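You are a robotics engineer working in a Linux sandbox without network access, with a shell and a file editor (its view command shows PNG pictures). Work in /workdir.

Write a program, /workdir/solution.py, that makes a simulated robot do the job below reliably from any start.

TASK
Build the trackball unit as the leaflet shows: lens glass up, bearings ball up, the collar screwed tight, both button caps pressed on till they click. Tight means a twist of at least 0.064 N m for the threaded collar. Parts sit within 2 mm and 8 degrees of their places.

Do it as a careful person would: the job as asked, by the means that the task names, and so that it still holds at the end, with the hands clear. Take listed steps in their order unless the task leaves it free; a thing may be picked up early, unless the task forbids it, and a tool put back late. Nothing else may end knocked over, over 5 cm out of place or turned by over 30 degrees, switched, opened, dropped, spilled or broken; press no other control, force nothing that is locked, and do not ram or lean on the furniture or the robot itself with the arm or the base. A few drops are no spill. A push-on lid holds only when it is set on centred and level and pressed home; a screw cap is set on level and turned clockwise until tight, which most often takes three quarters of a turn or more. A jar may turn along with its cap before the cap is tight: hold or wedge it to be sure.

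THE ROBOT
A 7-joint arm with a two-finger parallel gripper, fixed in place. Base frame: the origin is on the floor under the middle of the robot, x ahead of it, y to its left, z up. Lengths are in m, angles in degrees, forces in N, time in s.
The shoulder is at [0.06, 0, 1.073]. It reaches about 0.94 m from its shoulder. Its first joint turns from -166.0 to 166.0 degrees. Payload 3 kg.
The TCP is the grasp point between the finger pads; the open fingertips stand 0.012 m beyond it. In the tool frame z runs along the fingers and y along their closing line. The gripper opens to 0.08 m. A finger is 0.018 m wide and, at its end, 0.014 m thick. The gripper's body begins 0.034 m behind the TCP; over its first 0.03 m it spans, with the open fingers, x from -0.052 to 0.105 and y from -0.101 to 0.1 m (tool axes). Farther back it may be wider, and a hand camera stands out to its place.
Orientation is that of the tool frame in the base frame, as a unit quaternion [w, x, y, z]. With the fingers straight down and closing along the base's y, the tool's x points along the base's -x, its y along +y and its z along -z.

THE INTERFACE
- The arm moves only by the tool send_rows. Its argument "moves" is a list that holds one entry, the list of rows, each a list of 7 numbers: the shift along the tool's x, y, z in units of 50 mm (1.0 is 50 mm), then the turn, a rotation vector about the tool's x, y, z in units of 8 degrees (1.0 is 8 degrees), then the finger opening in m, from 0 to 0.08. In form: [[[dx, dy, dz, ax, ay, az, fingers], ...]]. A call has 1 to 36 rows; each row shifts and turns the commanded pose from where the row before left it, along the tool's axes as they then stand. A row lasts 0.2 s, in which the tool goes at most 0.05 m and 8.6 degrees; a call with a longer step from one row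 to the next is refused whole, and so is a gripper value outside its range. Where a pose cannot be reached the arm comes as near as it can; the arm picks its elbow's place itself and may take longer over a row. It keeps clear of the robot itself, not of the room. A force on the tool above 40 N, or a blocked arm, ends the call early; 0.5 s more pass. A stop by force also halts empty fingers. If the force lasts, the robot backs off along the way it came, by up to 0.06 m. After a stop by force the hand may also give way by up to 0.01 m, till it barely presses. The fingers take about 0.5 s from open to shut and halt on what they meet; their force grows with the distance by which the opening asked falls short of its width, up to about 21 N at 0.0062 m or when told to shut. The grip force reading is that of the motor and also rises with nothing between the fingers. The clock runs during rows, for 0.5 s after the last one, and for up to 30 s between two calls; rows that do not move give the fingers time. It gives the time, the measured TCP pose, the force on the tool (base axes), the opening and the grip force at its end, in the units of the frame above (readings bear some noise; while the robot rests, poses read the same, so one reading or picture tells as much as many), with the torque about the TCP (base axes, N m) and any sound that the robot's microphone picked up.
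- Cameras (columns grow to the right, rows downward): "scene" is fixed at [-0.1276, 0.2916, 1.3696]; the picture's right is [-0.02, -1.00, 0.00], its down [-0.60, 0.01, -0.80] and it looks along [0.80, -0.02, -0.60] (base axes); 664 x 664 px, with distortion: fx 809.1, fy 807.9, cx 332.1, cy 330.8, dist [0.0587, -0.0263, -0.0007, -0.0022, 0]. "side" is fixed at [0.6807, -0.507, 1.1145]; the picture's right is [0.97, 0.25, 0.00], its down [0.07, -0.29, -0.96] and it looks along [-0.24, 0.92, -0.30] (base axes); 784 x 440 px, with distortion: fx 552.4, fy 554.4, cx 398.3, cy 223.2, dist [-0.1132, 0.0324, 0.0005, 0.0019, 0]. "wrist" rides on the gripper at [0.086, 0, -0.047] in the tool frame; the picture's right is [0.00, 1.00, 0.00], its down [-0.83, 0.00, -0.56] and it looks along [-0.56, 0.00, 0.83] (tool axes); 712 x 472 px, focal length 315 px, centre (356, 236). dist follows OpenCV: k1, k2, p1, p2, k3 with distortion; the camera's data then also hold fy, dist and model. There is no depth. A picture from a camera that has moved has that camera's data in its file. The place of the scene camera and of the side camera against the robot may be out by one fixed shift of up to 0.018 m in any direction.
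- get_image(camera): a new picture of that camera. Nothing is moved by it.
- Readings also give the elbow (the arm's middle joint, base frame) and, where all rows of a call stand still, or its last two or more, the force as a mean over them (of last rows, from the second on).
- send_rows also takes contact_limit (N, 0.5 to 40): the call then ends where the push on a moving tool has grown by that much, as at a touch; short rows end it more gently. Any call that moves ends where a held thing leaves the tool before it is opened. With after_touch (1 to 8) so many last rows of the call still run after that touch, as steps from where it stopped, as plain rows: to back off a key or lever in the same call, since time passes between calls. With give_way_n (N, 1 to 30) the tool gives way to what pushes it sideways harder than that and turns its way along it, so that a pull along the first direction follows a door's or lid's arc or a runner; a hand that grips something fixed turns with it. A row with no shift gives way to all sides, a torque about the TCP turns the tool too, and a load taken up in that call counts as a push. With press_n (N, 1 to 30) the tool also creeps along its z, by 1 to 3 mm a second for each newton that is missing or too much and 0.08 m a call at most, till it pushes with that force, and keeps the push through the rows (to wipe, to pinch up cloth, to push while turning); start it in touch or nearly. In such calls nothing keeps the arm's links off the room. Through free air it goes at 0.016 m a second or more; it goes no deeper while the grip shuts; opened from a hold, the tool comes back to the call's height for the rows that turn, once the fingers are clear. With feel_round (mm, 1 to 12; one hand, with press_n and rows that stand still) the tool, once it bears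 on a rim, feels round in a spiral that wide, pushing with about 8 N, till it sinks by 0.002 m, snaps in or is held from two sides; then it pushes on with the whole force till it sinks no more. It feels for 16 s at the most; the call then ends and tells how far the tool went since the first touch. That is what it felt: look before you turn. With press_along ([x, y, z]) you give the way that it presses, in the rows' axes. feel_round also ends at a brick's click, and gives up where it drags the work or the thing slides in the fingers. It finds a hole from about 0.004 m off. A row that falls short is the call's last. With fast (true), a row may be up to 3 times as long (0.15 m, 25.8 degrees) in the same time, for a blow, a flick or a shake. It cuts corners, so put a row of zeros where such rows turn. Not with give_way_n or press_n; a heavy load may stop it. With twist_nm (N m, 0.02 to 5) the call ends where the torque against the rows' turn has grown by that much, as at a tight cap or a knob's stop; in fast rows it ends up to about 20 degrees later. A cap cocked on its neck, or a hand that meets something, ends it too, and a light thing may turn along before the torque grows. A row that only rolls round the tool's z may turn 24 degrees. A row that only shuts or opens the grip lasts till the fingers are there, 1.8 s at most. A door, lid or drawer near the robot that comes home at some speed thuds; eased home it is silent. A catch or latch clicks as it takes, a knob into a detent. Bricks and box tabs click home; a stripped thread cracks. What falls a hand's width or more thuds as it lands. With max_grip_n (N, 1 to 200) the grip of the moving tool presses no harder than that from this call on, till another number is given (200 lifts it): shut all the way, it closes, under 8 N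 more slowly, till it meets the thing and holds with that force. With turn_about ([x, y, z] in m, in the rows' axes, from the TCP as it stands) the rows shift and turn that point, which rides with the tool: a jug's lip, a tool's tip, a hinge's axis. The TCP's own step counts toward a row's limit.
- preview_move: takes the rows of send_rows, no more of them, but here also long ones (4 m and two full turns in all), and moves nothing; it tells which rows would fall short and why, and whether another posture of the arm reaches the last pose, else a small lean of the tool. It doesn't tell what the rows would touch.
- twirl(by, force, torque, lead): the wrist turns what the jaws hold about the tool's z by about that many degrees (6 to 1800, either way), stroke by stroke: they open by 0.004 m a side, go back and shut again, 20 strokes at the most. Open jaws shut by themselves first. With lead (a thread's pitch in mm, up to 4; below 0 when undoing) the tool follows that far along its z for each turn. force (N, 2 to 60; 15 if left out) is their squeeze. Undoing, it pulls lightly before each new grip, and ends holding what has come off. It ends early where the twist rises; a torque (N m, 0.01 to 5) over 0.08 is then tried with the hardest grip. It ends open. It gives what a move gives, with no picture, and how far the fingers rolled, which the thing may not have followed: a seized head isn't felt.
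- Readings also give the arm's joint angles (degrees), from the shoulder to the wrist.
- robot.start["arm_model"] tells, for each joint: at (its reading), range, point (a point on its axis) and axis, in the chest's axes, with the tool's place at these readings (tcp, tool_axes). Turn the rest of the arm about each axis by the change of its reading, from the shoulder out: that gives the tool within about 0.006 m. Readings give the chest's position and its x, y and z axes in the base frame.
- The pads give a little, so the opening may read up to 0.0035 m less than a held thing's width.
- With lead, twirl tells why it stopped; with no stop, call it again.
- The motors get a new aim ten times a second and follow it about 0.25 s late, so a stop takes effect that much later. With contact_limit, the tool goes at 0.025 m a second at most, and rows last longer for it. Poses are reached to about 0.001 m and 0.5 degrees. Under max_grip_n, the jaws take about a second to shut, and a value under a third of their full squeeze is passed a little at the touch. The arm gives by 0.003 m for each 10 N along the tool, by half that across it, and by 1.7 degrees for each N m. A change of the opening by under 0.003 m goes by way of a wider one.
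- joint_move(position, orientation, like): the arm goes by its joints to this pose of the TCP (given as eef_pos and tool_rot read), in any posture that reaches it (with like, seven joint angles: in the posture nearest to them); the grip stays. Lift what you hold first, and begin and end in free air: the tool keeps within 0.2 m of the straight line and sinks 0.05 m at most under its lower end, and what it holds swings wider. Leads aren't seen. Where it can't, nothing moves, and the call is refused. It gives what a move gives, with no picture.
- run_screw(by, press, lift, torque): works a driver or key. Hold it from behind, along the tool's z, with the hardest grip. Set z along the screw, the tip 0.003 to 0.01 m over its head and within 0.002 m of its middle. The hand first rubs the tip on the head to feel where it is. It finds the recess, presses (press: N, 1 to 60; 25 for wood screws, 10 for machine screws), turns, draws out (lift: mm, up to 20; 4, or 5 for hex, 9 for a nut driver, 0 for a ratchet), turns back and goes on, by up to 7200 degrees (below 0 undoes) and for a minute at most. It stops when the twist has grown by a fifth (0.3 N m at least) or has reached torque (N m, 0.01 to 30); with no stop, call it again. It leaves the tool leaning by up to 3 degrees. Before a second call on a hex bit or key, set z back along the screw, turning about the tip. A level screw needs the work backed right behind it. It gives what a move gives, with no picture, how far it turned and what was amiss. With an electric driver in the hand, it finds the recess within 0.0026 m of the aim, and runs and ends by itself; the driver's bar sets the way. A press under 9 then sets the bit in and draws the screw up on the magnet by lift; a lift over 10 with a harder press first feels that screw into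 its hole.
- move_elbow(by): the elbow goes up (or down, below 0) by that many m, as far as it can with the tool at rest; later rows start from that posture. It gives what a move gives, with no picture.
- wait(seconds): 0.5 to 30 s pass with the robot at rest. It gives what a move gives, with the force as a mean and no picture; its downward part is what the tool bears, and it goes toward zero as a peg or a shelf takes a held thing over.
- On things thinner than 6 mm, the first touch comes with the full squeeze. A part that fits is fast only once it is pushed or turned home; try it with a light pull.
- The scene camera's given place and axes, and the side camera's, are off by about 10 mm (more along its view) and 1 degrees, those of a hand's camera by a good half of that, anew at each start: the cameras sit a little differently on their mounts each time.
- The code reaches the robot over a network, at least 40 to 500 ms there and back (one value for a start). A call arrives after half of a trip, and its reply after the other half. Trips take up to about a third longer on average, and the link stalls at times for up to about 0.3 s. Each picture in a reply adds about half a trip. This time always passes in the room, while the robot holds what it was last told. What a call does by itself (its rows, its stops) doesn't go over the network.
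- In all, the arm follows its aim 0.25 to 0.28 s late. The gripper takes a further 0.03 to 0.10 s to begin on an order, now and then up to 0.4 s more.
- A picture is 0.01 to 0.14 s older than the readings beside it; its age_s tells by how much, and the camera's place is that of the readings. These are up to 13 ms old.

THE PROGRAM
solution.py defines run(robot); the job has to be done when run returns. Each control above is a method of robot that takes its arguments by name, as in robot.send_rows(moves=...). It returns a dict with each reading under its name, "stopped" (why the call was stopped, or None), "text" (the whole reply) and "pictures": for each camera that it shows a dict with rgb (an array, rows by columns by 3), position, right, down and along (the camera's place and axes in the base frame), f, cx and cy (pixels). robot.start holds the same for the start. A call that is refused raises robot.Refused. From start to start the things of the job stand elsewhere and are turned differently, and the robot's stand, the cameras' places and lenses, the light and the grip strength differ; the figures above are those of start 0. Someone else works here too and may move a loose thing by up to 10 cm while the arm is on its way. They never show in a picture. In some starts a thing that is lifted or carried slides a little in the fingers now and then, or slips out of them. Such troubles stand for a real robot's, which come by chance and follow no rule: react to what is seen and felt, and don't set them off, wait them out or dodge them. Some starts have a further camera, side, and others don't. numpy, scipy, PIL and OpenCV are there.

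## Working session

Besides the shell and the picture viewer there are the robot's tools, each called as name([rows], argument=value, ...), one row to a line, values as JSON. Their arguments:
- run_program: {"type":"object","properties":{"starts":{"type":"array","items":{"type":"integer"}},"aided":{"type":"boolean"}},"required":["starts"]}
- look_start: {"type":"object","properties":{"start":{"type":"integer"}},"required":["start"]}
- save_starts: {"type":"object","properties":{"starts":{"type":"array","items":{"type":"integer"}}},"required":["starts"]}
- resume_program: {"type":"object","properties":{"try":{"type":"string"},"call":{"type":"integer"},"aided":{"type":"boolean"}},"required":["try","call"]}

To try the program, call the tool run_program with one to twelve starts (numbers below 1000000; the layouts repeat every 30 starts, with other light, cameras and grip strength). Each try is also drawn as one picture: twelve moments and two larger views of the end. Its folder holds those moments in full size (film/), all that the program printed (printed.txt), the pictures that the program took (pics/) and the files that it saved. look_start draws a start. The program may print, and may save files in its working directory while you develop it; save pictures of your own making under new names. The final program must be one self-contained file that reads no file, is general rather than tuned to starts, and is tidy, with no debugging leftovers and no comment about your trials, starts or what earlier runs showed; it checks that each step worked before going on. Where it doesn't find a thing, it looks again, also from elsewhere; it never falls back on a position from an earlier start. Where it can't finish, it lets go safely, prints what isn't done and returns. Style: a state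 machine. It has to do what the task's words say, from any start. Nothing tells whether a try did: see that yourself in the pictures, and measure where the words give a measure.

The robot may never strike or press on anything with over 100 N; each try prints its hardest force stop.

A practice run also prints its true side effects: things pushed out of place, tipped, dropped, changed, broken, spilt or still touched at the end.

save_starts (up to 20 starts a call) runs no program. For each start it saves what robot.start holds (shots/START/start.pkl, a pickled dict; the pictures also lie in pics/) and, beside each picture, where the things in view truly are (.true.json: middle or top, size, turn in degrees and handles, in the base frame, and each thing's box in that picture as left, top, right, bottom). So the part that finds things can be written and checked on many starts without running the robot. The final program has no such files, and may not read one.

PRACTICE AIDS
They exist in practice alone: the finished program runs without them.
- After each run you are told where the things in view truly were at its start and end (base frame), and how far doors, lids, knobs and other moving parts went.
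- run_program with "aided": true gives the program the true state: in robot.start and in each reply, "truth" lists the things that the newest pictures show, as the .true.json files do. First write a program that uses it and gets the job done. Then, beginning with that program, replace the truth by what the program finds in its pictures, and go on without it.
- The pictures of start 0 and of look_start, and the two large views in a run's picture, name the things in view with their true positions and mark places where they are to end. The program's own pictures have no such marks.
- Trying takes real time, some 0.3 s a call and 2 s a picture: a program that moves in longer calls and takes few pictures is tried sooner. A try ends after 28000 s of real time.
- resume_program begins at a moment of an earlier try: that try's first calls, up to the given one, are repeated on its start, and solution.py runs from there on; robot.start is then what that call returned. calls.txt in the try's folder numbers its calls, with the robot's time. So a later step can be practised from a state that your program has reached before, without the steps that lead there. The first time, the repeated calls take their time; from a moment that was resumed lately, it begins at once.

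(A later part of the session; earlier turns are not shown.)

```bash
cd /workdir && cat src/20_view.py src/25_fit.py src/60_hand.py
```

```text
# ---------------------------------------------------------------- the hand camera

CAMERA_PLACE = np.array([85.8, 0.0, -47.2])
CAMERA_AXES = rot_y(-34.234) @ rot_z(90)
MOUNT_SPREAD = np.array([6, 6, 8, 0.7, 0.7, 0.7])


@dataclass
class Optics:
    """What all pictures of the hand camera share."""
    mount: np.ndarray = field(default_factory=lambda: np.zeros(6))  # error of its seat: shift, turn
    table_colour: np.ndarray = field(default_factory=lambda: np.full(3, 128.0))


class View:
    """A picture of the hand camera."""

    def __init__(self, picture, optics, opening):
        self.rgb = np.ascontiguousarray(picture["rgb"])
        self.focal = picture["f"]
        self.centre = np.array([picture["cx"], picture["cy"]])
        self.given_place = 1000 * np.asarray(picture["position"], float)
        self.given_axes = Rotation.from_matrix(
            np.array([picture["right"], picture["down"], picture["along"]]).T).as_matrix()
        self.tool_axes = self.given_axes @ CAMERA_AXES.T
        self.tcp = self.given_place - self.tool_axes @ CAMERA_PLACE
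        self.optics = optics
        self.opening = opening
        self.masks = {}

    @cached_property
    def tone(self):
        """The picture with the table's colour scaled to 1."""
        return (self.rgb / self.optics.table_colour).astype(np.float32)

    @cached_property
    def linear(self):
        return self.tone ** 2.2

    @cached_property
    def colours(self):
        """Brightness, and how much redder and bluer than the table each pixel is."""
        red, green, blue = cv2.split(cv2.GaussianBlur(self.tone, (0, 0), 0.7) + 0.02)
        return green, np.log(red / green), np.log(blue / green)

    def mask_of(self, kind):
        if kind not in self.masks:
            self.masks[kind] = kind.colour(*self.colours)
        return self.masks[kind]

    def camera(self, mount=None):
        mount = self.optics.mount if mount is None else mount
        turn = cv2.Rodrigues(np.radians(mount[3:]))[0]
        return self.given_place + self.given_axes @ mount[:3], self.given_axes @ turn

    def project(self, points, mount=None):
        place, axes = self.camera(mount)
        local = (points - place) @ axes
        return local[..., :2] / np.maximum(local[..., 2:], 1.0) * self.focal + self.centre

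    def rays(self, pixels, mount=None):
        place, axes = self.camera(mount)
        local = (np.asarray(pixels, float) - self.centre) / self.focal
        rays = np.concatenate([local, np.ones_like(local[..., :1])], -1) @ axes.T
        return place, rays / np.linalg.norm(rays, axis=-1, keepdims=True)

    def on_level(self, pixels, z):
        place, rays = self.rays(pixels)
        return place + rays * ((z - place[2]) / np.minimum(rays[..., 2:], -0.02))

    def cover(self, bodies, grow=0):
        """Mask of the pixels that these convex bodies cover."""
        mask = np.zeros(self.rgb.shape[:2], np.uint8)
        place, axes = self.camera()
        for points in bodies:
            points = points[(points - place) @ axes[:, 2] > 5]
            if len(points) > 2:
                hull = cv2.convexHull(np.clip(self.project(points), -4000, 4000).astype(np.float32))
                cv2.fillConvexPoly(mask, np.round(hull * 8).astype(np.int32), 1, shift=3)
        if grow:
            mask = cv2.dilate(mask, np.ones((2 * grow + 1, 2 * grow + 1), np.uint8))
        return mask > 0

    def open_pixels(self, bodies=()):
        """Mask of the pixels that neither the fingers nor these bodies (a list, or a function of the view) hide."""
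        fingers = [part @ self.tool_axes.T + self.tcp for part in finger_bodies(self.opening)]
        mask = ~self.cover([*fingers, *(bodies(self) if callable(bodies) else bodies)], grow=2)
        mask[:2] = mask[-2:] = mask[:, :2] = mask[:, -2:] = False
        return mask


def sample(image, pixels, smooth=cv2.INTER_LINEAR):
    """The image at these pixel positions; zero outside it."""
    grid = pixels.reshape(len(pixels), -1, 2).astype(np.float32)
    values = cv2.remap(image.astype(np.float32, copy=False), grid[..., 0], grid[..., 1], smooth)
    return values.reshape(pixels.shape[:-1] + image.shape[2:])


def matched_features(views):
    """Pixel pairs that show the same spot: (first view, second view, pixels, pixels)."""
    sift = cv2.SIFT_create(1500, contrastThreshold=0.02, enable_precise_upscale=True)
    found = []
    for view in views:
        grey = cv2.cvtColor(view.rgb, cv2.COLOR_RGB2GRAY)
        points, codes = sift.detectAndCompute(grey, None)
        found.append((np.array([point.pt for point in points]), codes))
    pairs = []
    for i, j in itertools.combinations(range(len(views)), 2):
        if min(len(found[i][0]), len(found[j][0])) < 2:
            continue
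        best = [(a.queryIdx, a.trainIdx) for a, b in cv2.BFMatcher().knnMatch(found[i][1], found[j][1], k=2)
                if a.distance < 0.75 * b.distance]
        if best:
            first, second = np.array(best).T
            pairs.append((views[i], views[j], found[i][0][first], found[j][0][second]))
    return pairs


def triangulate(pairs, mount):
    """The points where the paired rays meet, their miss in pixels, and which of them can be real."""
    points, misses, real = [], [], []
    for first, second, pixels_a, pixels_b in pairs:
        (from_a, a), (from_b, b) = first.rays(pixels_a, mount), second.rays(pixels_b, mount)
        normal = np.cross(a, b)
        square = np.maximum((normal ** 2).sum(1), 1e-9)
        along_a = (np.cross(from_b - from_a, b) * normal).sum(1) / square
        along_b = (np.cross(from_b - from_a, a) * normal).sum(1) / square
        points.append((from_a + a * along_a[:, None] + from_b + b * along_b[:, None]) / 2)
        gap = normal @ (from_b - from_a) / np.sqrt(square)
        misses.append(gap * first.focal / np.hypot(along_a, along_b))
        real.append((square > 0.01) & (np.minimum(along_a, along_b) > 140) & (np.maximum(along_a, along_b) < 900))
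    return np.vstack(points), np.concatenate(misses), np.concatenate(real)


def calibrate_on_features(views, mount):
    """Sets mount so that the views agree; returns the spots of the scene that they agree on."""
    pairs = matched_features(views)
    if not pairs:
        return np.zeros((0, 3))
    for tolerance in (25, 8, 3, 1.5):
        _, miss, real = triangulate(pairs, mount)
        used = real & (abs(miss) < tolerance)

        def residuals(trial):
            return np.r_[triangulate(pairs, trial)[1][used], 0.4 * trial / MOUNT_SPREAD]

        mount[:] = least_squares(residuals, mount, loss="cauchy", f_scale=tolerance / 4).x
    points, miss, real = triangulate(pairs, mount)
    return points[real & (abs(miss) < 1)]


# ---------------------------------------------------------------- fitting outlines to edges

def silhouette(view, body, spacing):
    """Points along the outline of a convex body, with their outward normals in the picture."""
    pixels = view.project(body)
    first = cv2.convexHull(pixels.astype(np.float32), returnPoints=False).ravel()
    second = np.roll(first, -1)
    sides = pixels[second] - pixels[first]
    lengths = np.maximum(np.linalg.norm(sides, axis=1), 1e-9)
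    ends = np.cumsum(lengths)
    count = int(np.clip(ends[-1] / spacing, 12, 160))
    marks = (np.arange(count) + 0.5) * ends[-1] / count
    side = np.searchsorted(ends, marks)
    back = ((ends[side] - marks) / lengths[side])[:, None]
    normals = np.c_[sides[:, 1], -sides[:, 0]] / lengths[:, None]
    normals *= np.sign((normals * (pixels[first] - pixels[first].mean(0))).sum(1))[:, None]
    return body[first[side]] * back + body[second[side]] * (1 - back), normals[side]


def nearest_edges(view, pixels, normals, contrast, reach):
    """How far along each normal the edge lies, and how clear it is (0 to 1)."""
    steps = np.arange(-reach - 1, reach + 1.01, 0.25)
    line = pixels[:, None] + steps[:, None] * normals[:, None]
    beside = 0.7 * normals[:, None, ::-1] * [1, -1]
    profile = sum(sample(view.linear, line + k * beside, cv2.INTER_CUBIC) for k in (-1, 0, 1)) / 3
    slope = -4 * ndimage.gaussian_filter1d((profile * contrast[:, None]).sum(2), 2.5, axis=1, order=1)
    clarity = slope / (ndimage.gaussian_filter1d(profile.mean(2), 4, axis=1) + 0.03)
    peaks = (slope >= np.roll(slope, 1, 1)) & (slope >= np.roll(slope, -1, 1))
    peaks[:, :3] = peaks[:, -3:] = False
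    merit = peaks * np.sqrt(np.maximum(clarity, 0) * np.maximum(slope, 0)) * np.exp(-0.8 * (steps / reach) ** 2)
    rows, best = np.arange(len(pixels)), np.clip(merit.argmax(1), 1, len(steps) - 2)
    before, peak, after = (slope[rows, best + k] for k in (-1, 0, 1))
    offsets = steps[best] + np.clip((before - after) / np.minimum(before - 2 * peak + after, -1e-9) / 8, -0.25, 0.25)
    return offsets, (merit[rows, best] > 0) * np.clip(clarity[rows, best] / 0.08 - 0.25, 0, 1)


def edge_evidence(view, thing, visible, reach):
    """Visible outline points of a thing: (points, normals, offsets of the edges, their clarity)."""
    eye = view.camera()[0]
    top_shows = (eye - thing.middle) @ thing.R[:, 2] > 10
    found = [(*silhouette(view, thing.at(body), 2.5), contrast)
             for body, contrast in thing.kind.outline[:None if top_shows else 1]]
    points, normals = (np.vstack([entry[k] for entry in found]) for k in (0, 1))
    contrast = np.vstack([np.tile(entry[2], (len(entry[0]), 1)) for entry in found])
    pixels = view.project(points)
    shown = (sample(visible, pixels) > 0.99) & (points[:, 2] > thing.sunk)
    if thing.kind.knob:
        to_knob = thing.at(UP * thing.kind.knob[0]) - points
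        to_eye = (eye - points) / np.linalg.norm(eye - points, axis=1, keepdims=True)
        shown &= ((to_knob * to_eye).sum(1) < 1) | (np.linalg.norm(np.cross(to_knob, to_eye), axis=1) > thing.kind.knob[1])
    if not shown.any():
        return np.zeros((0, 3)), np.zeros((0, 2)), np.zeros(0), np.zeros(0)
    return points[shown], normals[shown], *nearest_edges(view, pixels[shown], normals[shown], contrast[shown], reach)


def freedoms(shifts=(), turns=()):
    """Ways in which a thing may differ from its guess, each as long as it is likely to go."""
    return np.array([[*shift, 0, 0, 0] for shift in shifts] + [[0, 0, 0, *turn] for turn in turns], float)


ON_LEVEL = freedoms([(20, 0, 0), (0, 20, 0)], [(0, 0, 20)])
UPRIGHT = freedoms(20 * np.eye(3), [(0, 0, 20)])
ANYHOW = freedoms(20 * np.eye(3), 20 * np.eye(3))


def displaced(thing, motion):
    return thing.moved(motion[:3], cv2.Rodrigues(np.radians(motion[3:]))[0])


def edge_equations(view, thing, visible, reach, ways, with_mount=False):
    """Linear equations that pull the outline onto its edges, with robust weights."""
    points, normals, offsets, clarity = edge_evidence(view, thing, visible, reach)
    pixels = view.project(points)
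    columns = [view.project(points + 1e-3 * (way[:3] + np.cross(np.radians(way[3:]), points - thing.middle)))
               for way in ways]
    if with_mount:
        columns += [view.project(points, view.optics.mount + 1e-3 * way) for way in np.diag(MOUNT_SPREAD)]
    slopes = np.array([((column - pixels) * normals).sum(1) * 1e3 for column in columns]).T
    return slopes, offsets, clarity


def robust_step(slopes, offsets, clarity, gone, scale):
    """Least-squares step that discounts stray edges; gone is how far the unknowns are from their guess."""
    step = np.zeros(len(gone))
    for width in (3 * scale, scale, scale, scale):
        weights = clarity / (1 + ((offsets - slopes @ step) / width) ** 2)
        step = np.linalg.solve((slopes.T * weights) @ slopes + np.eye(len(gone)), (slopes.T * weights) @ offsets - gone)
    return step


def fit(views, guess, ways=ON_LEVEL, reaches=(5, 3, 2, 2), hidden_by=()):
    """Moves a thing until its outline lies on the edges; its score is the share that then does."""
    if not views:
        return replace(guess, score=0.0)
    masks = [view.open_pixels(hidden_by) for view in views]
    thing, gone = guess, np.zeros(len(ways))
    for reach in reaches:
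        equations = [edge_equations(view, thing, mask, reach, ways) for view, mask in zip(views, masks)]
        gone = gone + robust_step(*map(np.concatenate, zip(*equations)), gone, max(0.3, reach / 6))
        thing = displaced(guess, gone @ ways)
    evidence = [edge_evidence(view, thing, mask, 2)[2:] for view, mask in zip(views, masks)]
    offsets, clarity = map(np.concatenate, zip(*evidence))
    return replace(thing, score=(clarity * np.exp(-(offsets / 0.9) ** 2)).sum() / max(len(offsets), 12))


def best_fit(views, guesses, **options):
    return max((fit(views, guess, **options) for guess in guesses), key=lambda thing: thing.score)


def calibrate_on_edges(views, things, hidden_by):
    """Refines the camera's seat together with these upright things; returns the things."""
    mount, things, size = views[0].optics.mount, list(things), len(UPRIGHT)
    for reach in (5, 4, 3, 2, 2, 2):
        equations = []
        for view, (k, thing) in itertools.product(views, enumerate(things)):
            mask = view.open_pixels(hidden_by(view, thing))
            slopes, offsets, clarity = edge_equations(view, thing, mask, reach, UPRIGHT, with_mount=True)
            wide = np.zeros((len(slopes), size * len(things) + 6))
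            wide[:, size * k:size * (k + 1)], wide[:, -6:] = slopes[:, :size], slopes[:, size:]
            equations.append((wide, offsets, clarity))
        gone = np.r_[np.zeros(size * len(things)), mount / MOUNT_SPREAD]
        step = robust_step(*map(np.concatenate, zip(*equations)), gone, max(0.3, reach / 6))
        things = [displaced(thing, way @ UPRIGHT) for thing, way in zip(things, step[:-6].reshape(-1, size))]
        mount += step[-6:] * MOUNT_SPREAD
    return things


# ---------------------------------------------------------------- looking and carrying

SLIDING = freedoms([(0.7, 0, 0), (0, 0.05, 0), (0, 0, 0.5)], [(0, 0.7, 0), (0, 0, 0.7)])   # in the tool's axes
SLIDING_FAR = freedoms([(2, 0, 0), (0, 0.1, 0), (0, 0, 3)], [(0, 10, 0), (0, 0, 2)])
SLIGHTLY = freedoms([(3, 0, 0), (0, 3, 0)], [(0, 0, 3)])
SQUEEZE = {BOARD: 14, BALL: 16, COLLAR: 14}


def along(axes, ways):
    return np.c_[ways[:, :3] @ axes.T, ways[:, 3:] @ axes.T]


class Hand:
    """The arm and its camera at work among the things of the world."""

    def __init__(self, robot):
        self.robot = robot
        self.arm = Arm(robot)
        self.world = World()
        self.optics = Optics()
        self.load = None    # the held part, in the tool's frame

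    @property
    def held(self):
        return self.load.carried(self.arm.p, self.arm.axes)

    def picture(self):
        return View(self.robot.get_image(camera="wrist")["pictures"]["wrist"], self.optics, self.arm.width)

    def refit(self, views, thing, ways=ON_LEVEL, reaches=(5, 3, 2, 2)):
        return fit(views, thing, ways, reaches, partial(self.world.hiding, thing=thing, load=self.load))

    def travel(self, goal, opening=None):
        """Goes over everything to a pose, setting the fingers on the way, and comes down warily."""
        arm = self.arm
        arm.aim_here()
        way = self.world.route(arm.aim, goal, max(arm.width, opening or 0), self.load)
        if way is None:
            raise Trouble("there is no free way")
        if opening:
            arm.glide(way[0])
            arm.opening = min(opening, 80)
        pace = 40 if not self.load else 8 if self.load.kind is BALL else 16
        if way[-1].p[2] < goal.p[2] + 5:
            arm.glide(*way, goal, shift=pace, rest=2)
        else:
            arm.glide(*way, shift=pace, rest=1)
            arm.glide(goal, shift=5, rest=2, contact_limit=6)

    def look_from(self, pose, opening=None):
        self.travel(pose, opening)
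        return self.picture()

    def inspect(self, target, turns, distance, pitch=20):
        """Pictures of a spot from sides that are about these angles apart."""
        poses = self.world.viewpoints(target, distance, pitch) or self.world.viewpoints(target, distance + 90, pitch)
        if not poses:
            return []

        def nearest(yaw):
            return min(poses, key=lambda pose: abs(wrap(pose.yaw - yaw)))

        first = min(poses, key=lambda pose: abs(pose.yaw - self.arm.aim.yaw) / 10 + sum(
            abs(wrap(nearest(pose.yaw + turn).yaw - pose.yaw - turn)) for turn in turns))
        chosen = {pose.yaw: pose for pose in (nearest(first.yaw + turn) for turn in turns)}
        order = sorted(chosen, reverse=bool(self.arm.aim.yaw > np.mean(list(chosen))))
        return [self.look_from(chosen[yaw]) for yaw in order]

    def take(self, transfer):
        """Grips a thing after a last look at it."""
        arm, thing, grasp = self.arm, transfer.thing, transfer.grasp
        tips = (FINGER @ grasp.R[2]).min()
        above = grasp.at_height(thing.top + 10 - tips)
        seen = self.refit([self.look_from(above, transfer.opening)], thing, reaches=(7, 4, 2, 2))
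        self.world = self.world.without(thing)
        if seen.score < 0.3 or flat(seen.p - thing.p) > 4:
            raise Trouble(f"the {thing.kind.name} is not where it was")
        turn = wrap(seen.yaw - thing.yaw) if thing.kind in KEYED else 0
        grasp = grasp.turned(turn, thing.middle).shifted(seen.middle - thing.middle)
        arm.glide(grasp.at_height(above.p[2] - 5))
        on_floor = grasp.p[2] + tips < thing.bottom + 0.5 < self.world.table + BOARD_STAND - 2
        if arm.lower(grasp.p[2] - on_floor, limit=4) and arm.p[2] > grasp.p[2] + 2:
            raise Trouble("the fingers met something")
        arm.grip(0, SQUEEZE.get(thing.kind, 20))
        if not -3.5 < arm.width - width_across(seen, grasp.yaw) < 1.5:
            raise Trouble(f"the fingers did not get the {thing.kind.name}")
        across = arm.axes[:, 1]
        seen = seen.moved(across * ((arm.p - seen.middle) @ across))
        if thing.kind in CAPS and thing.tilt < 10:
            seen = seen.moved(turn=rot_z(wrap(bearing_of(across) - bearing_of(seen.R[:, 1]), -45, 90)))
        self.load = seen.within(arm.p, arm.axes)

    def check_load(self, view):
        """Measures how the held part sits, since it may have slid; returns whether it was made out."""
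        guess = self.load.carried(view.tcp, view.tool_axes)
        seen = fit([view], guess, along(view.tool_axes, SLIDING), (4, 2, 2))
        shifts = [(0, 0, z) for z in (0, 2, 4, 7, -2, -5)] + [(x, 0, 0) for x in (-4, -2, 2, 4)]
        slid = best_fit([view], [guess.moved(view.tool_axes @ shift) for shift in shifts],
                        ways=along(view.tool_axes, SLIDING_FAR), reaches=(4, 3, 2, 2))
        self.note(" load", seen.score, slid.score, (slid.p - seen.p) @ view.tool_axes, slid.tilt)
        if slid.score > seen.score + (0.15 if guess.kind is BEARING else 0.03):
            seen = slid
        if self.arm.width < 3:
            raise Trouble(f"the {guess.kind.name} has left the fingers")
        if seen.score > 0.4:
            self.load = seen.within(view.tcp, view.tool_axes)
        return seen.score > 0.4

    def pose_for(self, goal, yaw):
        """The tool pose, near this yaw, that brings the held part upright onto goal."""
        axis = self.load.R[:, 2]
        pose = Pose(np.zeros(3), yaw, np.clip(np.degrees(np.arctan2(axis[0], -axis[2])), -12, 12))
        if goal.kind in KEYED:
            period = 180 if goal.kind in CAPS else 360
            miss = goal.yaw - self.load.carried(pose.p, pose.R).yaw
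            pose = pose.turned(wrap(miss, -period / 2, period), pose.p)
        return pose.shifted(goal.p - pose.R @ self.load.p)

    def let_go(self):
        """Opens the fingers and lifts them clear; returns the part as it was left."""
        part, self.load = self.held, None
        self.arm.grip(self.arm.width + (6 if part.kind in SMALL else 10))
        self.arm.rise_to(part.top + 24)
        return part

    def set_down(self, release):
        """Puts the held part on the table, from a pose at which it touches that."""
        arm, table = self.arm, self.world.table
        self.check_load(self.look_from(release.shifted(12 * UP)))
        lowest = min(self.held.bottom + 0.7, (FINGER @ arm.axes[2]).min() + arm.p[2] + 1)
        if arm.lower(arm.p[2] - lowest + table - 1.4, limit=3) and self.held.bottom > table + 10:
            raise Trouble("the spot is not free")
        self.world.loose.append(settled(self.let_go(), table))
```

```bash
cd /workdir && cat src/30_find.py src/40_world.py
```

```text
# ---------------------------------------------------------------- finding things

def work_heading(picture):
    """The direction in which a fixed camera sees the coloured parts, or None."""
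    hue, purity, value = cv2.split(cv2.cvtColor(cv2.GaussianBlur(picture["rgb"], (3, 3), 0), cv2.COLOR_RGB2HSV))
    blue = (hue > 100) & (hue < 125) & (purity > 130) & (value > 45)
    red = ((hue < 4) | (hue > 172)) & (purity > 150) & (value > 70)
    orange = (hue > 6) & (hue < 16) & (purity > 160) & (value > 100)
    place, headings = 1000 * np.asarray(picture["position"]), []
    for rows, columns in map(np.nonzero, (blue, red, orange)):
        rays = np.c_[columns - picture["cx"], rows - picture["cy"], np.full(len(rows), picture["f"])]
        rays = rays @ np.array([picture["right"], picture["down"], picture["along"]])
        spots = place + rays * (NOMINAL_TABLE - place[2]) / np.minimum(rays[:, 2:], -1) - SHOULDER
        spots = spots[abs(flat(spots) - 720) < 380]
        if len(spots) > 20:
            headings.append(np.median(bearing_of(spots.T)))
    return np.mean(headings) if headings else None


def commonest_colour(views):
    """The colour of the table: the bright grey that fills most of these pictures."""
    pixels = np.vstack([view.rgb[view.open_pixels()][::7] for view in views]).astype(float)
    counts = ndimage.gaussian_filter1d(np.bincount(pixels[:, 1].astype(int), minlength=256) * np.arange(256.0), 5)
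    return np.median(pixels[abs(pixels[:, 1] - counts.argmax()) < 10], axis=0)


def find_leaflet(views, spots, table):
    """The leaflet's stand, from printed spots on its leaning face."""
    spots = spots[(spots[:, 2] > table + 25) & (spots[:, 2] < table + 270) & (flat(spots - SHOULDER) < 1300)]
    if len(spots) < 8:
        return None
    lean, best = LEAFLET_LEAN, np.zeros((0, 3))
    for turn in azimuth(np.median(spots, axis=0)) - 90 + np.arange(-60, 60.0):
        local = spots @ rot_z(turn) - lean * (spots[:, 2:] - table) * [0, 1, 0]
        alike = abs(local[:, None, 1] - local[None, :, 1]) < 3
        if alike.sum(1).max() > len(best):
            yaw, best = turn, local[alike[alike.sum(1).argmax()]]
    if len(best) < 8:
        return None
    leaflet = Thing(LEAFLET, rot_z(yaw) @ [np.median(best[:, 0]), best[:, 1].mean(), table], rot_z(yaw))
    heights = np.arange(10, 150, 5.0)
    inside, outside = (np.vstack([np.c_[np.full_like(heights, side * x), lean * heights, heights] for side in (1, -1)])
                       for x in (208, 212))
    masks = [view.open_pixels() for view in views]

    def side_contrast(guess):
        total = 0
        for view, mask in zip(views, masks):
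            a, b = view.project(guess.at(inside)), view.project(guess.at(outside))
            step = sample(view.colours[0], a) - sample(view.colours[0], b)
            total += (np.clip(step, -0.15, 0.15) * (sample(mask, a) * sample(mask, b) > 0.99)).sum()
        return total

    for shifts in (np.arange(-200, 200, 3), np.arange(-8, 9)):
        leaflet = max((leaflet.moved(shift * leaflet.R[:, 0]) for shift in shifts), key=side_contrast)
        leaflet = fit(views, leaflet, reaches=(5, 3))
    return leaflet


class TopView:
    """The pictures merged into one seen from straight above."""
    CELL = 3.0

    def __init__(self, views, middle, z, hidden_by):
        ticks = np.arange(-540, 540, self.CELL)
        x, y = np.meshgrid(middle[0] + ticks, middle[1] + ticks)
        self.points = np.dstack([x, y, np.full_like(x, z)])
        layers = []
        for view in views:
            pixels = view.project(self.points)
            seen = sample(view.open_pixels(hidden_by), pixels) > 0.99
            layers.append(np.where(seen[..., None], sample(np.dstack(view.colours), pixels), np.inf))
        count = np.isfinite(layers).sum(0)
        median = np.take_along_axis(np.sort(layers, axis=0), count[None] // 2 % len(views), 0)[0]
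        self.level, self.red, self.blue = np.where(count > 0, median, 0).transpose(2, 0, 1)

    def table_mask(self):
        return (abs(self.level - 1) < 0.3) & (abs(self.red) < 0.07) & (abs(self.blue) < 0.07)

    def rectangles(self, kind, floor):
        """Likely places of the foot, which is darker than the table, or the tray, which is paler."""
        grey = (abs(self.red) < 0.08) & (abs(self.blue) < 0.1)
        shade = np.log(np.clip(self.level, 0.6, 1.35))
        inside = np.where(grey & (self.level > 0.3), shade - 3 * self.blue if kind is TRAY else -shade, 0)
        outside = np.where(grey & (self.level > 0), inside, 0.25)
        ticks = np.arange(-44, 45) * self.CELL
        grid, found = np.dstack([*np.meshgrid(ticks, ticks), np.zeros((len(ticks),) * 2)]), []
        for yaw in range(0, 180, 3):
            local = (grid @ rot_z(yaw))[..., :2]
            beyond, sides = abs(local) - kind.half, []
            for axis, side in itertools.product((0, 1), (1, -1)):
                here = (beyond.argmax(2) == axis) & (side * local[..., axis] > 0)
                inner, outer = (here & (abs(beyond.max(2) - offset) < 6) for offset in (-9, 9))
                sides.append(cv2.filter2D(inside.astype(np.float32), -1, inner / inner.sum())
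                             - cv2.filter2D(outside.astype(np.float32), -1, outer / outer.sum()))
            response = (np.mean(sides, axis=0) + 0.5 * np.min(sides, axis=0)) * (flat(self.points - SHOULDER) < 950)
            cell = np.unravel_index(response.argmax(), response.shape)
            found.append((response[cell], resting(kind, self.points[cell], floor, rot_z(yaw))))
        return [thing for _, thing in sorted(found, key=lambda entry: -entry[0])[:4]]


def patches(mask):
    """The outer contours of the patches in a mask."""
    mask = cv2.morphologyEx(mask.astype(np.uint8), cv2.MORPH_CLOSE, np.ones((3, 3), np.uint8))
    contours, links = cv2.findContours(mask, cv2.RETR_CCOMP, cv2.CHAIN_APPROX_NONE)
    return [contour[:, 0] for k, contour in enumerate(contours) if links[0, k, 3] < 0 and len(contour) >= 10]


def lying(heading):
    """The axes of a round part that lies on its side with its top toward this heading."""
    return rot_z(heading) @ rot_y(90)


def hole_pattern_yaw(view, thing):
    """The yaw of the board or the carrier, from its two pin holes."""
    top = 1.6 if thing.kind is BOARD else thing.kind.height
    holes = np.vstack([circle(3.0 if thing.kind is BOARD else 1.0, top, at, 10) for at in PINS])
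    yaws = np.arange(0, 360, 2.0)
    pixels = view.project(np.array([thing.p + holes @ rot_z(yaw).T for yaw in yaws]))
    if thing.kind is BOARD:
        return yaws[sample(view.colours[1], pixels).reshape(len(yaws), 2, -1).mean(2).min(1).argmax()]
    pockets = np.vstack([circle(2.5, top, at, 7) for at in POCKETS])
    more = view.project(np.array([thing.p + pockets @ rot_z(yaw).T for yaw in yaws]))
    return yaws[(sample(view.colours[0], pixels).mean(1) + sample(view.colours[0], more).mean(1)).argmin()]


def round_postures(kind, place, floor):
    return [resting(kind, place, floor, axes) for axes in [np.eye(3), *map(lying, range(0, 360, 45))]]


def postures(view, kind, contour, floor):
    """Guesses of how a thing of this kind may rest where this patch shows."""
    centre = cv2.minAreaRect(contour)[0]
    upright = resting(kind, view.on_level(centre, floor + kind.height / 2), floor, np.eye(3))
    if kind in CAPS:
        level = floor + (11 if kind is WHITE_CAP else 7)
        spots = view.on_level(contour, level)
        long_way = np.linalg.svd(spots - spots.mean(0), full_matrices=False)[2][0]
        return [resting(kind, view.on_level(centre, level), floor, rot_z(bearing_of(long_way) + 90))]
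    if kind in KEYED:
        upright = fit([view], upright, reaches=(4,))
        return [resting(kind, upright.p, floor, rot_z(hole_pattern_yaw(view, upright)))]
    if kind in SMALL:
        return round_postures(kind, view.on_level(centre, floor + 6), floor)
    return [upright]


def patch_match(view, thing, visible):
    """How well a thing's outline is filled by its colour and set off by another; None if it is hidden."""
    body = [thing.at(thing.kind.outline[0][0])]
    inside = view.cover(body)
    if not inside.any() or visible[inside].mean() < 0.6 or not sample(visible, view.project(thing.middle[None]))[0]:
        return None
    mask = view.mask_of(thing.kind)
    rim = view.cover(body, grow=5) & ~view.cover(body, grow=2) & visible
    return min(1, mask[inside & visible].mean() / 0.6) * (1 - mask[rim].sum() / max(rim.sum(), 1))


def sightings(view, kind, floor_under, hidden_by):
    """The things of this kind that one picture seems to show."""
    visible = view.open_pixels(hidden_by)
    for contour in patches(view.mask_of(kind) & visible):
        floor = floor_under(kind, view, contour.mean(0))
        place = view.on_level(contour.mean(0), floor + kind.height / 2)
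        expected = view.project(resting(kind, place, floor, np.eye(3)).at(kind.points)).astype(np.float32)
        share = cv2.contourArea(cv2.convexHull(contour)) / max(cv2.contourArea(cv2.convexHull(expected)), 1)
        if 0.3 < share < 2.2 and flat(place - SHOULDER) < 1000:
            thing = best_fit([view], postures(view, kind, contour, floor), reaches=(3, 2), hidden_by=hidden_by)
            thing.score *= patch_match(view, thing, visible) or 0
            if thing.score > 0.2:
                yield thing


def shows_top(view, thing, end):
    """Whether this end (1 its top, -1 its bottom) of a lens or bearing shows the glass or the steel ball."""
    spots = thing.at(circle(1.2, (thing.kind.height + end * (thing.kind.height - 2)) / 2, count=8))
    level, _, blue = (np.median(sample(channel, view.project(spots))) for channel in view.colours)
    return level > 0.42 if thing.kind is LENS else blue > -0.22


def right_way_up(views, thing, hidden_by):
    """A lens or bearing, turned end for end if the pictures show its top at the other end."""
    votes = 0.0
    for view in views:
        toward = view.camera()[0] - thing.middle
        facing = toward @ thing.R[:, 2] / np.linalg.norm(toward)
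        if abs(facing) > 0.35 and patch_match(view, thing, view.open_pixels(hidden_by)):
            as_thought = shows_top(view, thing, np.sign(facing)) == (facing > 0)
            votes += (1 if as_thought else -1) * facing ** 2 / (toward @ toward)
    if votes >= 0:
        return thing
    middle = thing.at(UP * 6.5)
    flipped = thing.R @ rot_y(180)
    return replace(thing, p=middle - flipped[:, 2] * 6.5, R=flipped)


def agreement(views, thing, hidden_by):
    """How well the better half of the pictures show a thing; None if none has it in sight."""
    matches = [(view, patch_match(view, thing, view.open_pixels(hidden_by))) for view in views]
    scores = sorted(match * fit([view], thing, reaches=(), hidden_by=hidden_by).score
                    for view, match in matches if match is not None)
    return np.mean(scores[-max(2, len(scores) // 2):]) * (1 if len(scores) > 1 else 0.75) if scores else None


def find_parts(views, kind, floor_under, hidden_by):
    """The things of this kind that the pictures agree on, the surest first."""
    seen = sorted((thing for view in views for thing in sightings(view, kind, floor_under, hidden_by)),
                  key=lambda thing: -thing.score)
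    masks, found = [view.open_pixels(hidden_by) for view in views], []
    while seen:
        first = seen[0]
        guesses = [thing for thing in seen if flat(thing.middle - first.middle) < kind.half.min() + 6]
        seen = [thing for thing in seen if thing not in guesses]
        showing = [view for view, mask in zip(views, masks) if patch_match(view, first, mask) is not None]
        if kind in SMALL:
            guesses = round_postures(kind, np.median([thing.middle for thing in guesses], axis=0), first.bottom)
        if showing:
            thing = best_fit(showing, guesses, reaches=(3, 2, 2), hidden_by=hidden_by)
            thing.score = agreement(showing, thing, hidden_by) or 0
            found.append(right_way_up(views, thing, hidden_by) if kind in SMALL else thing)
    return sorted((thing for thing in found if thing.score > 0.33), key=lambda thing: -thing.score)


def find_tumbled(views, kind, hidden_by):
    """A thing of this kind at any height and in any posture, or None; for parts that have fallen."""
    centres = []
    for view in views:
        found = patches(view.mask_of(kind) & view.open_pixels(hidden_by))
        centres.append([cv2.minAreaRect(patch)[0] for patch in sorted(found, key=len)[-4:]])
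    pairs = [(views[i], views[j], np.array([a]), np.array([b])) for i, j in itertools.combinations(range(len(views)), 2)
             for a in centres[i] for b in centres[j]]
    if not pairs:
        return None
    points, misses, _ = triangulate(pairs, None)
    points = points[(abs(misses) < 12) & (abs(points[:, 2] - NOMINAL_TABLE - 40) < 42)]
    masks = [view.open_pixels(hidden_by) for view in views]
    leans = [(0, 0), (0, 180), *itertools.product(range(0, 360, 45), (25, 55, 90))]
    spins = {BOARD: range(0, 360, 20), CARRIER: range(0, 360, 20)}.get(kind, range(0, 180, 30) if kind in CAPS else (0,))

    def filled(thing):
        return sum(patch_match(view, thing, mask) or 0 for view, mask in zip(views, masks))

    def placed(point, axes):
        return Thing(kind, point - axes[:, 2] * kind.height / 2, axes)

    best = None
    for point in sorted(points, key=lambda point: -filled(placed(point, np.eye(3))))[:2]:
        guesses = [placed(point, rot_z(heading) @ rot_y(lean) @ rot_z(spin)) for heading, lean in leans for spin in spins]
        guesses = sorted(guesses, key=lambda guess: -fit(views, guess, UPRIGHT, (6,), hidden_by).score)[:8]
        thing = best_fit(views, guesses, ways=ANYHOW, reaches=(8, 5, 3, 2, 2), hidden_by=hidden_by)
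        thing.score = agreement(views, thing, hidden_by) or 0
        if thing.score > (best.score if best else 0.33):
            best = thing
    return right_way_up(views, best, hidden_by) if best and kind in SMALL else best
# ---------------------------------------------------------------- what is where, and what fits between

def shell(x, y, z, spacing):
    """Points on the faces of a box."""
    ticks = [np.linspace(*span, int(np.ceil(np.ptp(span) / spacing)) + 1) for span in (x, y, z)]
    points = box(*ticks)
    return points[((points == points.min(0)) | (points == points.max(0))).any(1)]


FINGER = np.vstack([shell((-9, 9), (0, 14), (-9, 12), 3.1),
                    *[shell((-10, 10), (2, 14 + 0.48 * (-z - 9)), (z, z), 5) for z in (-15, -21, -27, -33)]])
HAND_BODY = np.vstack([shell((-22, 22), (-102, 102), (-60, -34), 10), shell((-32, 32), (-102, 102), (-105, -62), 16),
                       shell((-52, -30), (-25, 25), (-90, -48), 10), shell((30, 85), (-12, 12), (-100, -66), 14),
                       shell((-21, 21), (-13, 13), (-26, 0), 9) @ CAMERA_AXES.T + CAMERA_PLACE,
                       shell((-48, 75), (-75, 75), (-170, -108), 25), shell((-55, 55), (-55, 55), (-290, -170), 30)])
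BODY_MARGIN = 3.0


def prism_distance(local, half, corner):
    beyond = abs(local) - half
    side = beyond[:, :2] + corner
    outward = flat(np.maximum(side, 0)) + np.minimum(side.max(1), 0) - corner
    return np.hypot(np.maximum(outward, 0), np.maximum(beyond[:, 2], 0)) + np.minimum(np.maximum(outward, beyond[:, 2]), 0)


def distance_to(thing, points):
    """Distances from a thing's surface, negative inside it."""
    local = thing.local(points)
    if thing.kind is LEAFLET:
        x, y, z = local.T
        front, back = (LEAFLET_LEAN * z - y - 2) * 0.866, y - 196 + 0.17 * z
        beyond = np.c_[abs(x) - 210, np.maximum.reduce([front, back, z - 266])]
        return flat(np.maximum(beyond, 0)) + np.minimum(beyond.max(1), 0)
    if thing.kind is TRAY:
        outward = prism_distance(local * [1, 1, 0], np.array([*TRAY.half, 1000]), 7)
        rim = np.c_[abs(outward + 2) - 2, local[:, 2] - TRAY.height]
        return np.minimum(flat(np.maximum(rim, 0)) + np.minimum(rim.max(1), 0),
                          np.maximum(outward, local[:, 2] - TRAY_FLOOR))
    return np.min([prism_distance(local - middle, half, corner) for middle, half, corner in thing.kind.prisms], axis=0)


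@dataclass
class World:
    table: float = NOMINAL_TABLE
    leaflet: Thing = None
    tray: Thing = None
    stand: Thing = None
    foot: Thing = None
    top_view: TopView = None
    loose: list = field(default_factory=list)
    fitted: list = field(default_factory=list)   # the parts that are on the foot, in its frame

    @property
    def mounted(self):
        return [part.carried(self.foot.p, self.foot.R) for part in self.fitted if self.foot]

    @property
    def things(self):
        fixed = [self.leaflet, self.tray, self.stand, self.foot]
        return [thing for thing in fixed if thing] + self.loose + self.mounted

    def without(self, thing):
        return replace(self, loose=[other for other in self.loose if other is not thing])

    def parts(self, kind):
        return [thing for thing in self.loose if thing.kind is kind]

    def hiding(self, view, thing, load=None):
        """The bodies that may stand between the camera and a thing."""
        eye, level, bodies = view.camera()[0], max(thing.bottom, thing.sunk) + 2, []
        for other in self.things + ([load.carried(view.tcp, view.tool_axes)] if load else []):
            itself = other.kind is thing.kind and (thing.kind.count == 1 or flat(other.middle - thing.middle) < 9)
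            if itself or other.kind in (TRAY, STAND):
                continue
            for body in other.bodies:
                over = body[:, 2].min() > level and flat(body.mean(0) - thing.p) < thing.kind.half.max()
                before = body[:, 2].max() > level and flat(body.mean(0) - eye) < flat(thing.middle - eye) - 3
                if over or before:
                    bodies.append(body)
        return bodies

    def floor_under(self, kind, view, pixel):
        """The level on which a part stands that shows at this pixel."""
        def over(thing, level, inset):
            place = view.on_level(pixel, self.table + level + kind.height / 2)
            return thing and (abs(thing.local(place)[:2]) < thing.kind.half - inset).all()

        if kind is BOARD and over(self.stand or self.tray, BOARD_STAND, 3):
            return self.table + BOARD_STAND
        if over(self.foot, PLATE_TOP, 3):
            return self.table + PLATE_TOP
        return self.table + (TRAY_FLOOR if over(self.tray, TRAY_FLOOR, 5) else 0)

    @property
    def screens(self):
        """The bodies behind which loose parts may hide."""
        return [body for thing in [self.leaflet, *self.mounted] for body in thing.bodies] + self.foot.bodies[1:]

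    def missing(self, kind):
        return kind.count - sum(part.kind is kind for part in self.fitted + self.loose)

    def update(self, views):
        """Enters the loose parts that these pictures show and strikes those that are gone; returns the seen ones."""
        hidden, seen = self.screens, []
        for kind in PARTS:
            known = self.parts(kind)
            room = self.missing(kind) + len(known)
            found = find_parts(views, kind, self.floor_under, hidden) if room else []
            ranked = [(new.score + any(flat(old.middle - new.middle) < 12 for old in known), new) for new in found]
            for old in known:
                matches = [patch_match(view, old, view.open_pixels(hidden)) for view in views]
                matches = [match for match in matches if match is not None]
                gone = len(matches) > 1 and max(matches) < 0.15
                if not gone and all(flat(old.middle - new.middle) >= 12 for new in found):
                    ranked.append((0.5, old))
            kept = [thing for _, thing in sorted(ranked, key=lambda entry: -entry[0])[:room]]
            self.loose = [thing for thing in self.loose if thing.kind is not kind] + kept
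            seen += [thing for thing in kept if thing in found]
            hidden = hidden + [body for thing in kept if thing in found for body in thing.bodies]
        return seen

    def enter_tumbled(self, views, kind):
        """Enters a part of this kind that leans or lies on something, if the pictures show one; returns a list."""
        known = [body for thing in self.loose for body in thing.bodies]
        part = find_tumbled(views, kind, self.screens + known)
        self.loose += [part] if part else []
        return [part] if part else []

    def distance(self, points, limit=40.0):
        """Least distance of each point from the table or any thing, up to limit."""
        least = np.minimum(points[:, 2] - self.table, limit)
        for thing in self.things:
            size = np.linalg.norm([*thing.kind.half, thing.kind.height / 2]) + limit
            near = ((points - thing.middle) ** 2).sum(1) < size ** 2
            if near.any():
                least[near] = np.minimum(least[near], distance_to(thing, points[near]))
        return least

    def clearance(self, pose, opening, load=None):
        """Free space round the hand and its load (a thing in its frame); negative if it cannot be there.

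        The space under the fingers counts tenfold, as heights are known much better than places.
        """
        if pose.spare_reach() < 5:
            return pose.spare_reach() - 50
        finger = FINGER + [0, opening / 2, 0]
        close = [finger, finger * [1, -1, 1]] + ([load.at(load.kind.points[::2])] if load else [])
        close = np.vstack(close) @ pose.R.T + pose.p
        room = self.distance(close).min()
        if 0 < room < 10:
            room = min(10 * room, self.distance(close + 9 * room * UP).min())
        return min(room, self.distance(HAND_BODY @ pose.R.T + pose.p).min() - BODY_MARGIN)

    def route(self, start, goal, opening, load=None):
        """Way points that pass over everything, from above start to above goal; None if there are none."""
        def raised(pose, height):
            finger = FINGER + [0, opening / 2, 0]
            points = np.vstack([finger, HAND_BODY] + ([load.at(load.kind.points)] if load else []))
            return pose.shifted(UP * max(0, self.table + height - (points @ pose.R[2] + pose.p[2]).min()))

        def free(way):
            poses = [pose for a, b in zip(way, way[1:]) for pose in a.steps_to(b, 15, 8)]
            least = min(8, *(self.clearance(end, opening, load) - 1 for end in (way[0], way[-1])))
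            return least > -1 and all(self.clearance(pose, opening, load) >= least for pose in poses)

        for back, height in sorted(itertools.product((0, 50, 110, 180), (58, 85, 115, 160, 220)), key=sum):
            ends = [raised(pose, height) for pose in (start, goal)]
            inner = [pose.shifted(-polar(min(back, max(0, flat(pose.p - SHOULDER) - 480)), azimuth(pose.p)))
                     for pose in ends]
            way = [ends[0], *inner, ends[1]]
            if free(way):
                return way
        return None

    def viewpoints(self, target, distance, best_pitch):
        """Poses, one for each yaw that allows it, from which the hand camera has a free view of target."""
        poses, pitches = [], sorted((0, 20, 35, 50, -10), key=lambda pitch: abs(pitch - best_pitch + 3))
        in_the_way = replace(self, foot=None) if flat(target - self.foot.p) < 30 else self
        for turn in range(-105, 196, 15):
            for pitch, off_axis in itertools.product(pitches, (0, -15, -27)):
                pose = Pose(np.zeros(3), azimuth(target) + turn, pitch)
                ray = pose.R @ CAMERA_AXES @ [0, np.sin(np.radians(off_axis)), np.cos(np.radians(off_axis))]
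                pose = pose.shifted(target - distance * ray - pose.R @ CAMERA_PLACE)
                sight = target - ray * np.arange(45, distance, 8)[:, None]
                if (ray[2] < -0.6 and pose.p[2] > self.table + 70 and in_the_way.distance(sight).min() > 6
                        and self.clearance(pose, 80) > 10):
                    poses.append(pose)
                    break
        return poses

    def free_spots(self, near):
        """Places on the bare table, well within reach, with the roomiest and nearest first."""
        top = self.top_view
        bare = ndimage.distance_transform_edt(ndimage.binary_closing(top.table_mask(), iterations=3)) * top.CELL
        spots, bare = top.points[::6, ::6].reshape(-1, 3) * [1, 1, 0] + UP * self.table, bare[::6, ::6].ravel()
        usable = (bare > 36) & (abs(flat(spots - SHOULDER) - 600) < 130)
        spots, bare = spots[usable], bare[usable]
        room = replace(self, table=-np.inf).distance(spots + UP * 8, limit=80)
        merit = np.minimum(room, bare + 15) - 0.05 * flat(spots - near)
        return [spots[k] for k in np.argsort(-merit) if room[k] > 40]
```

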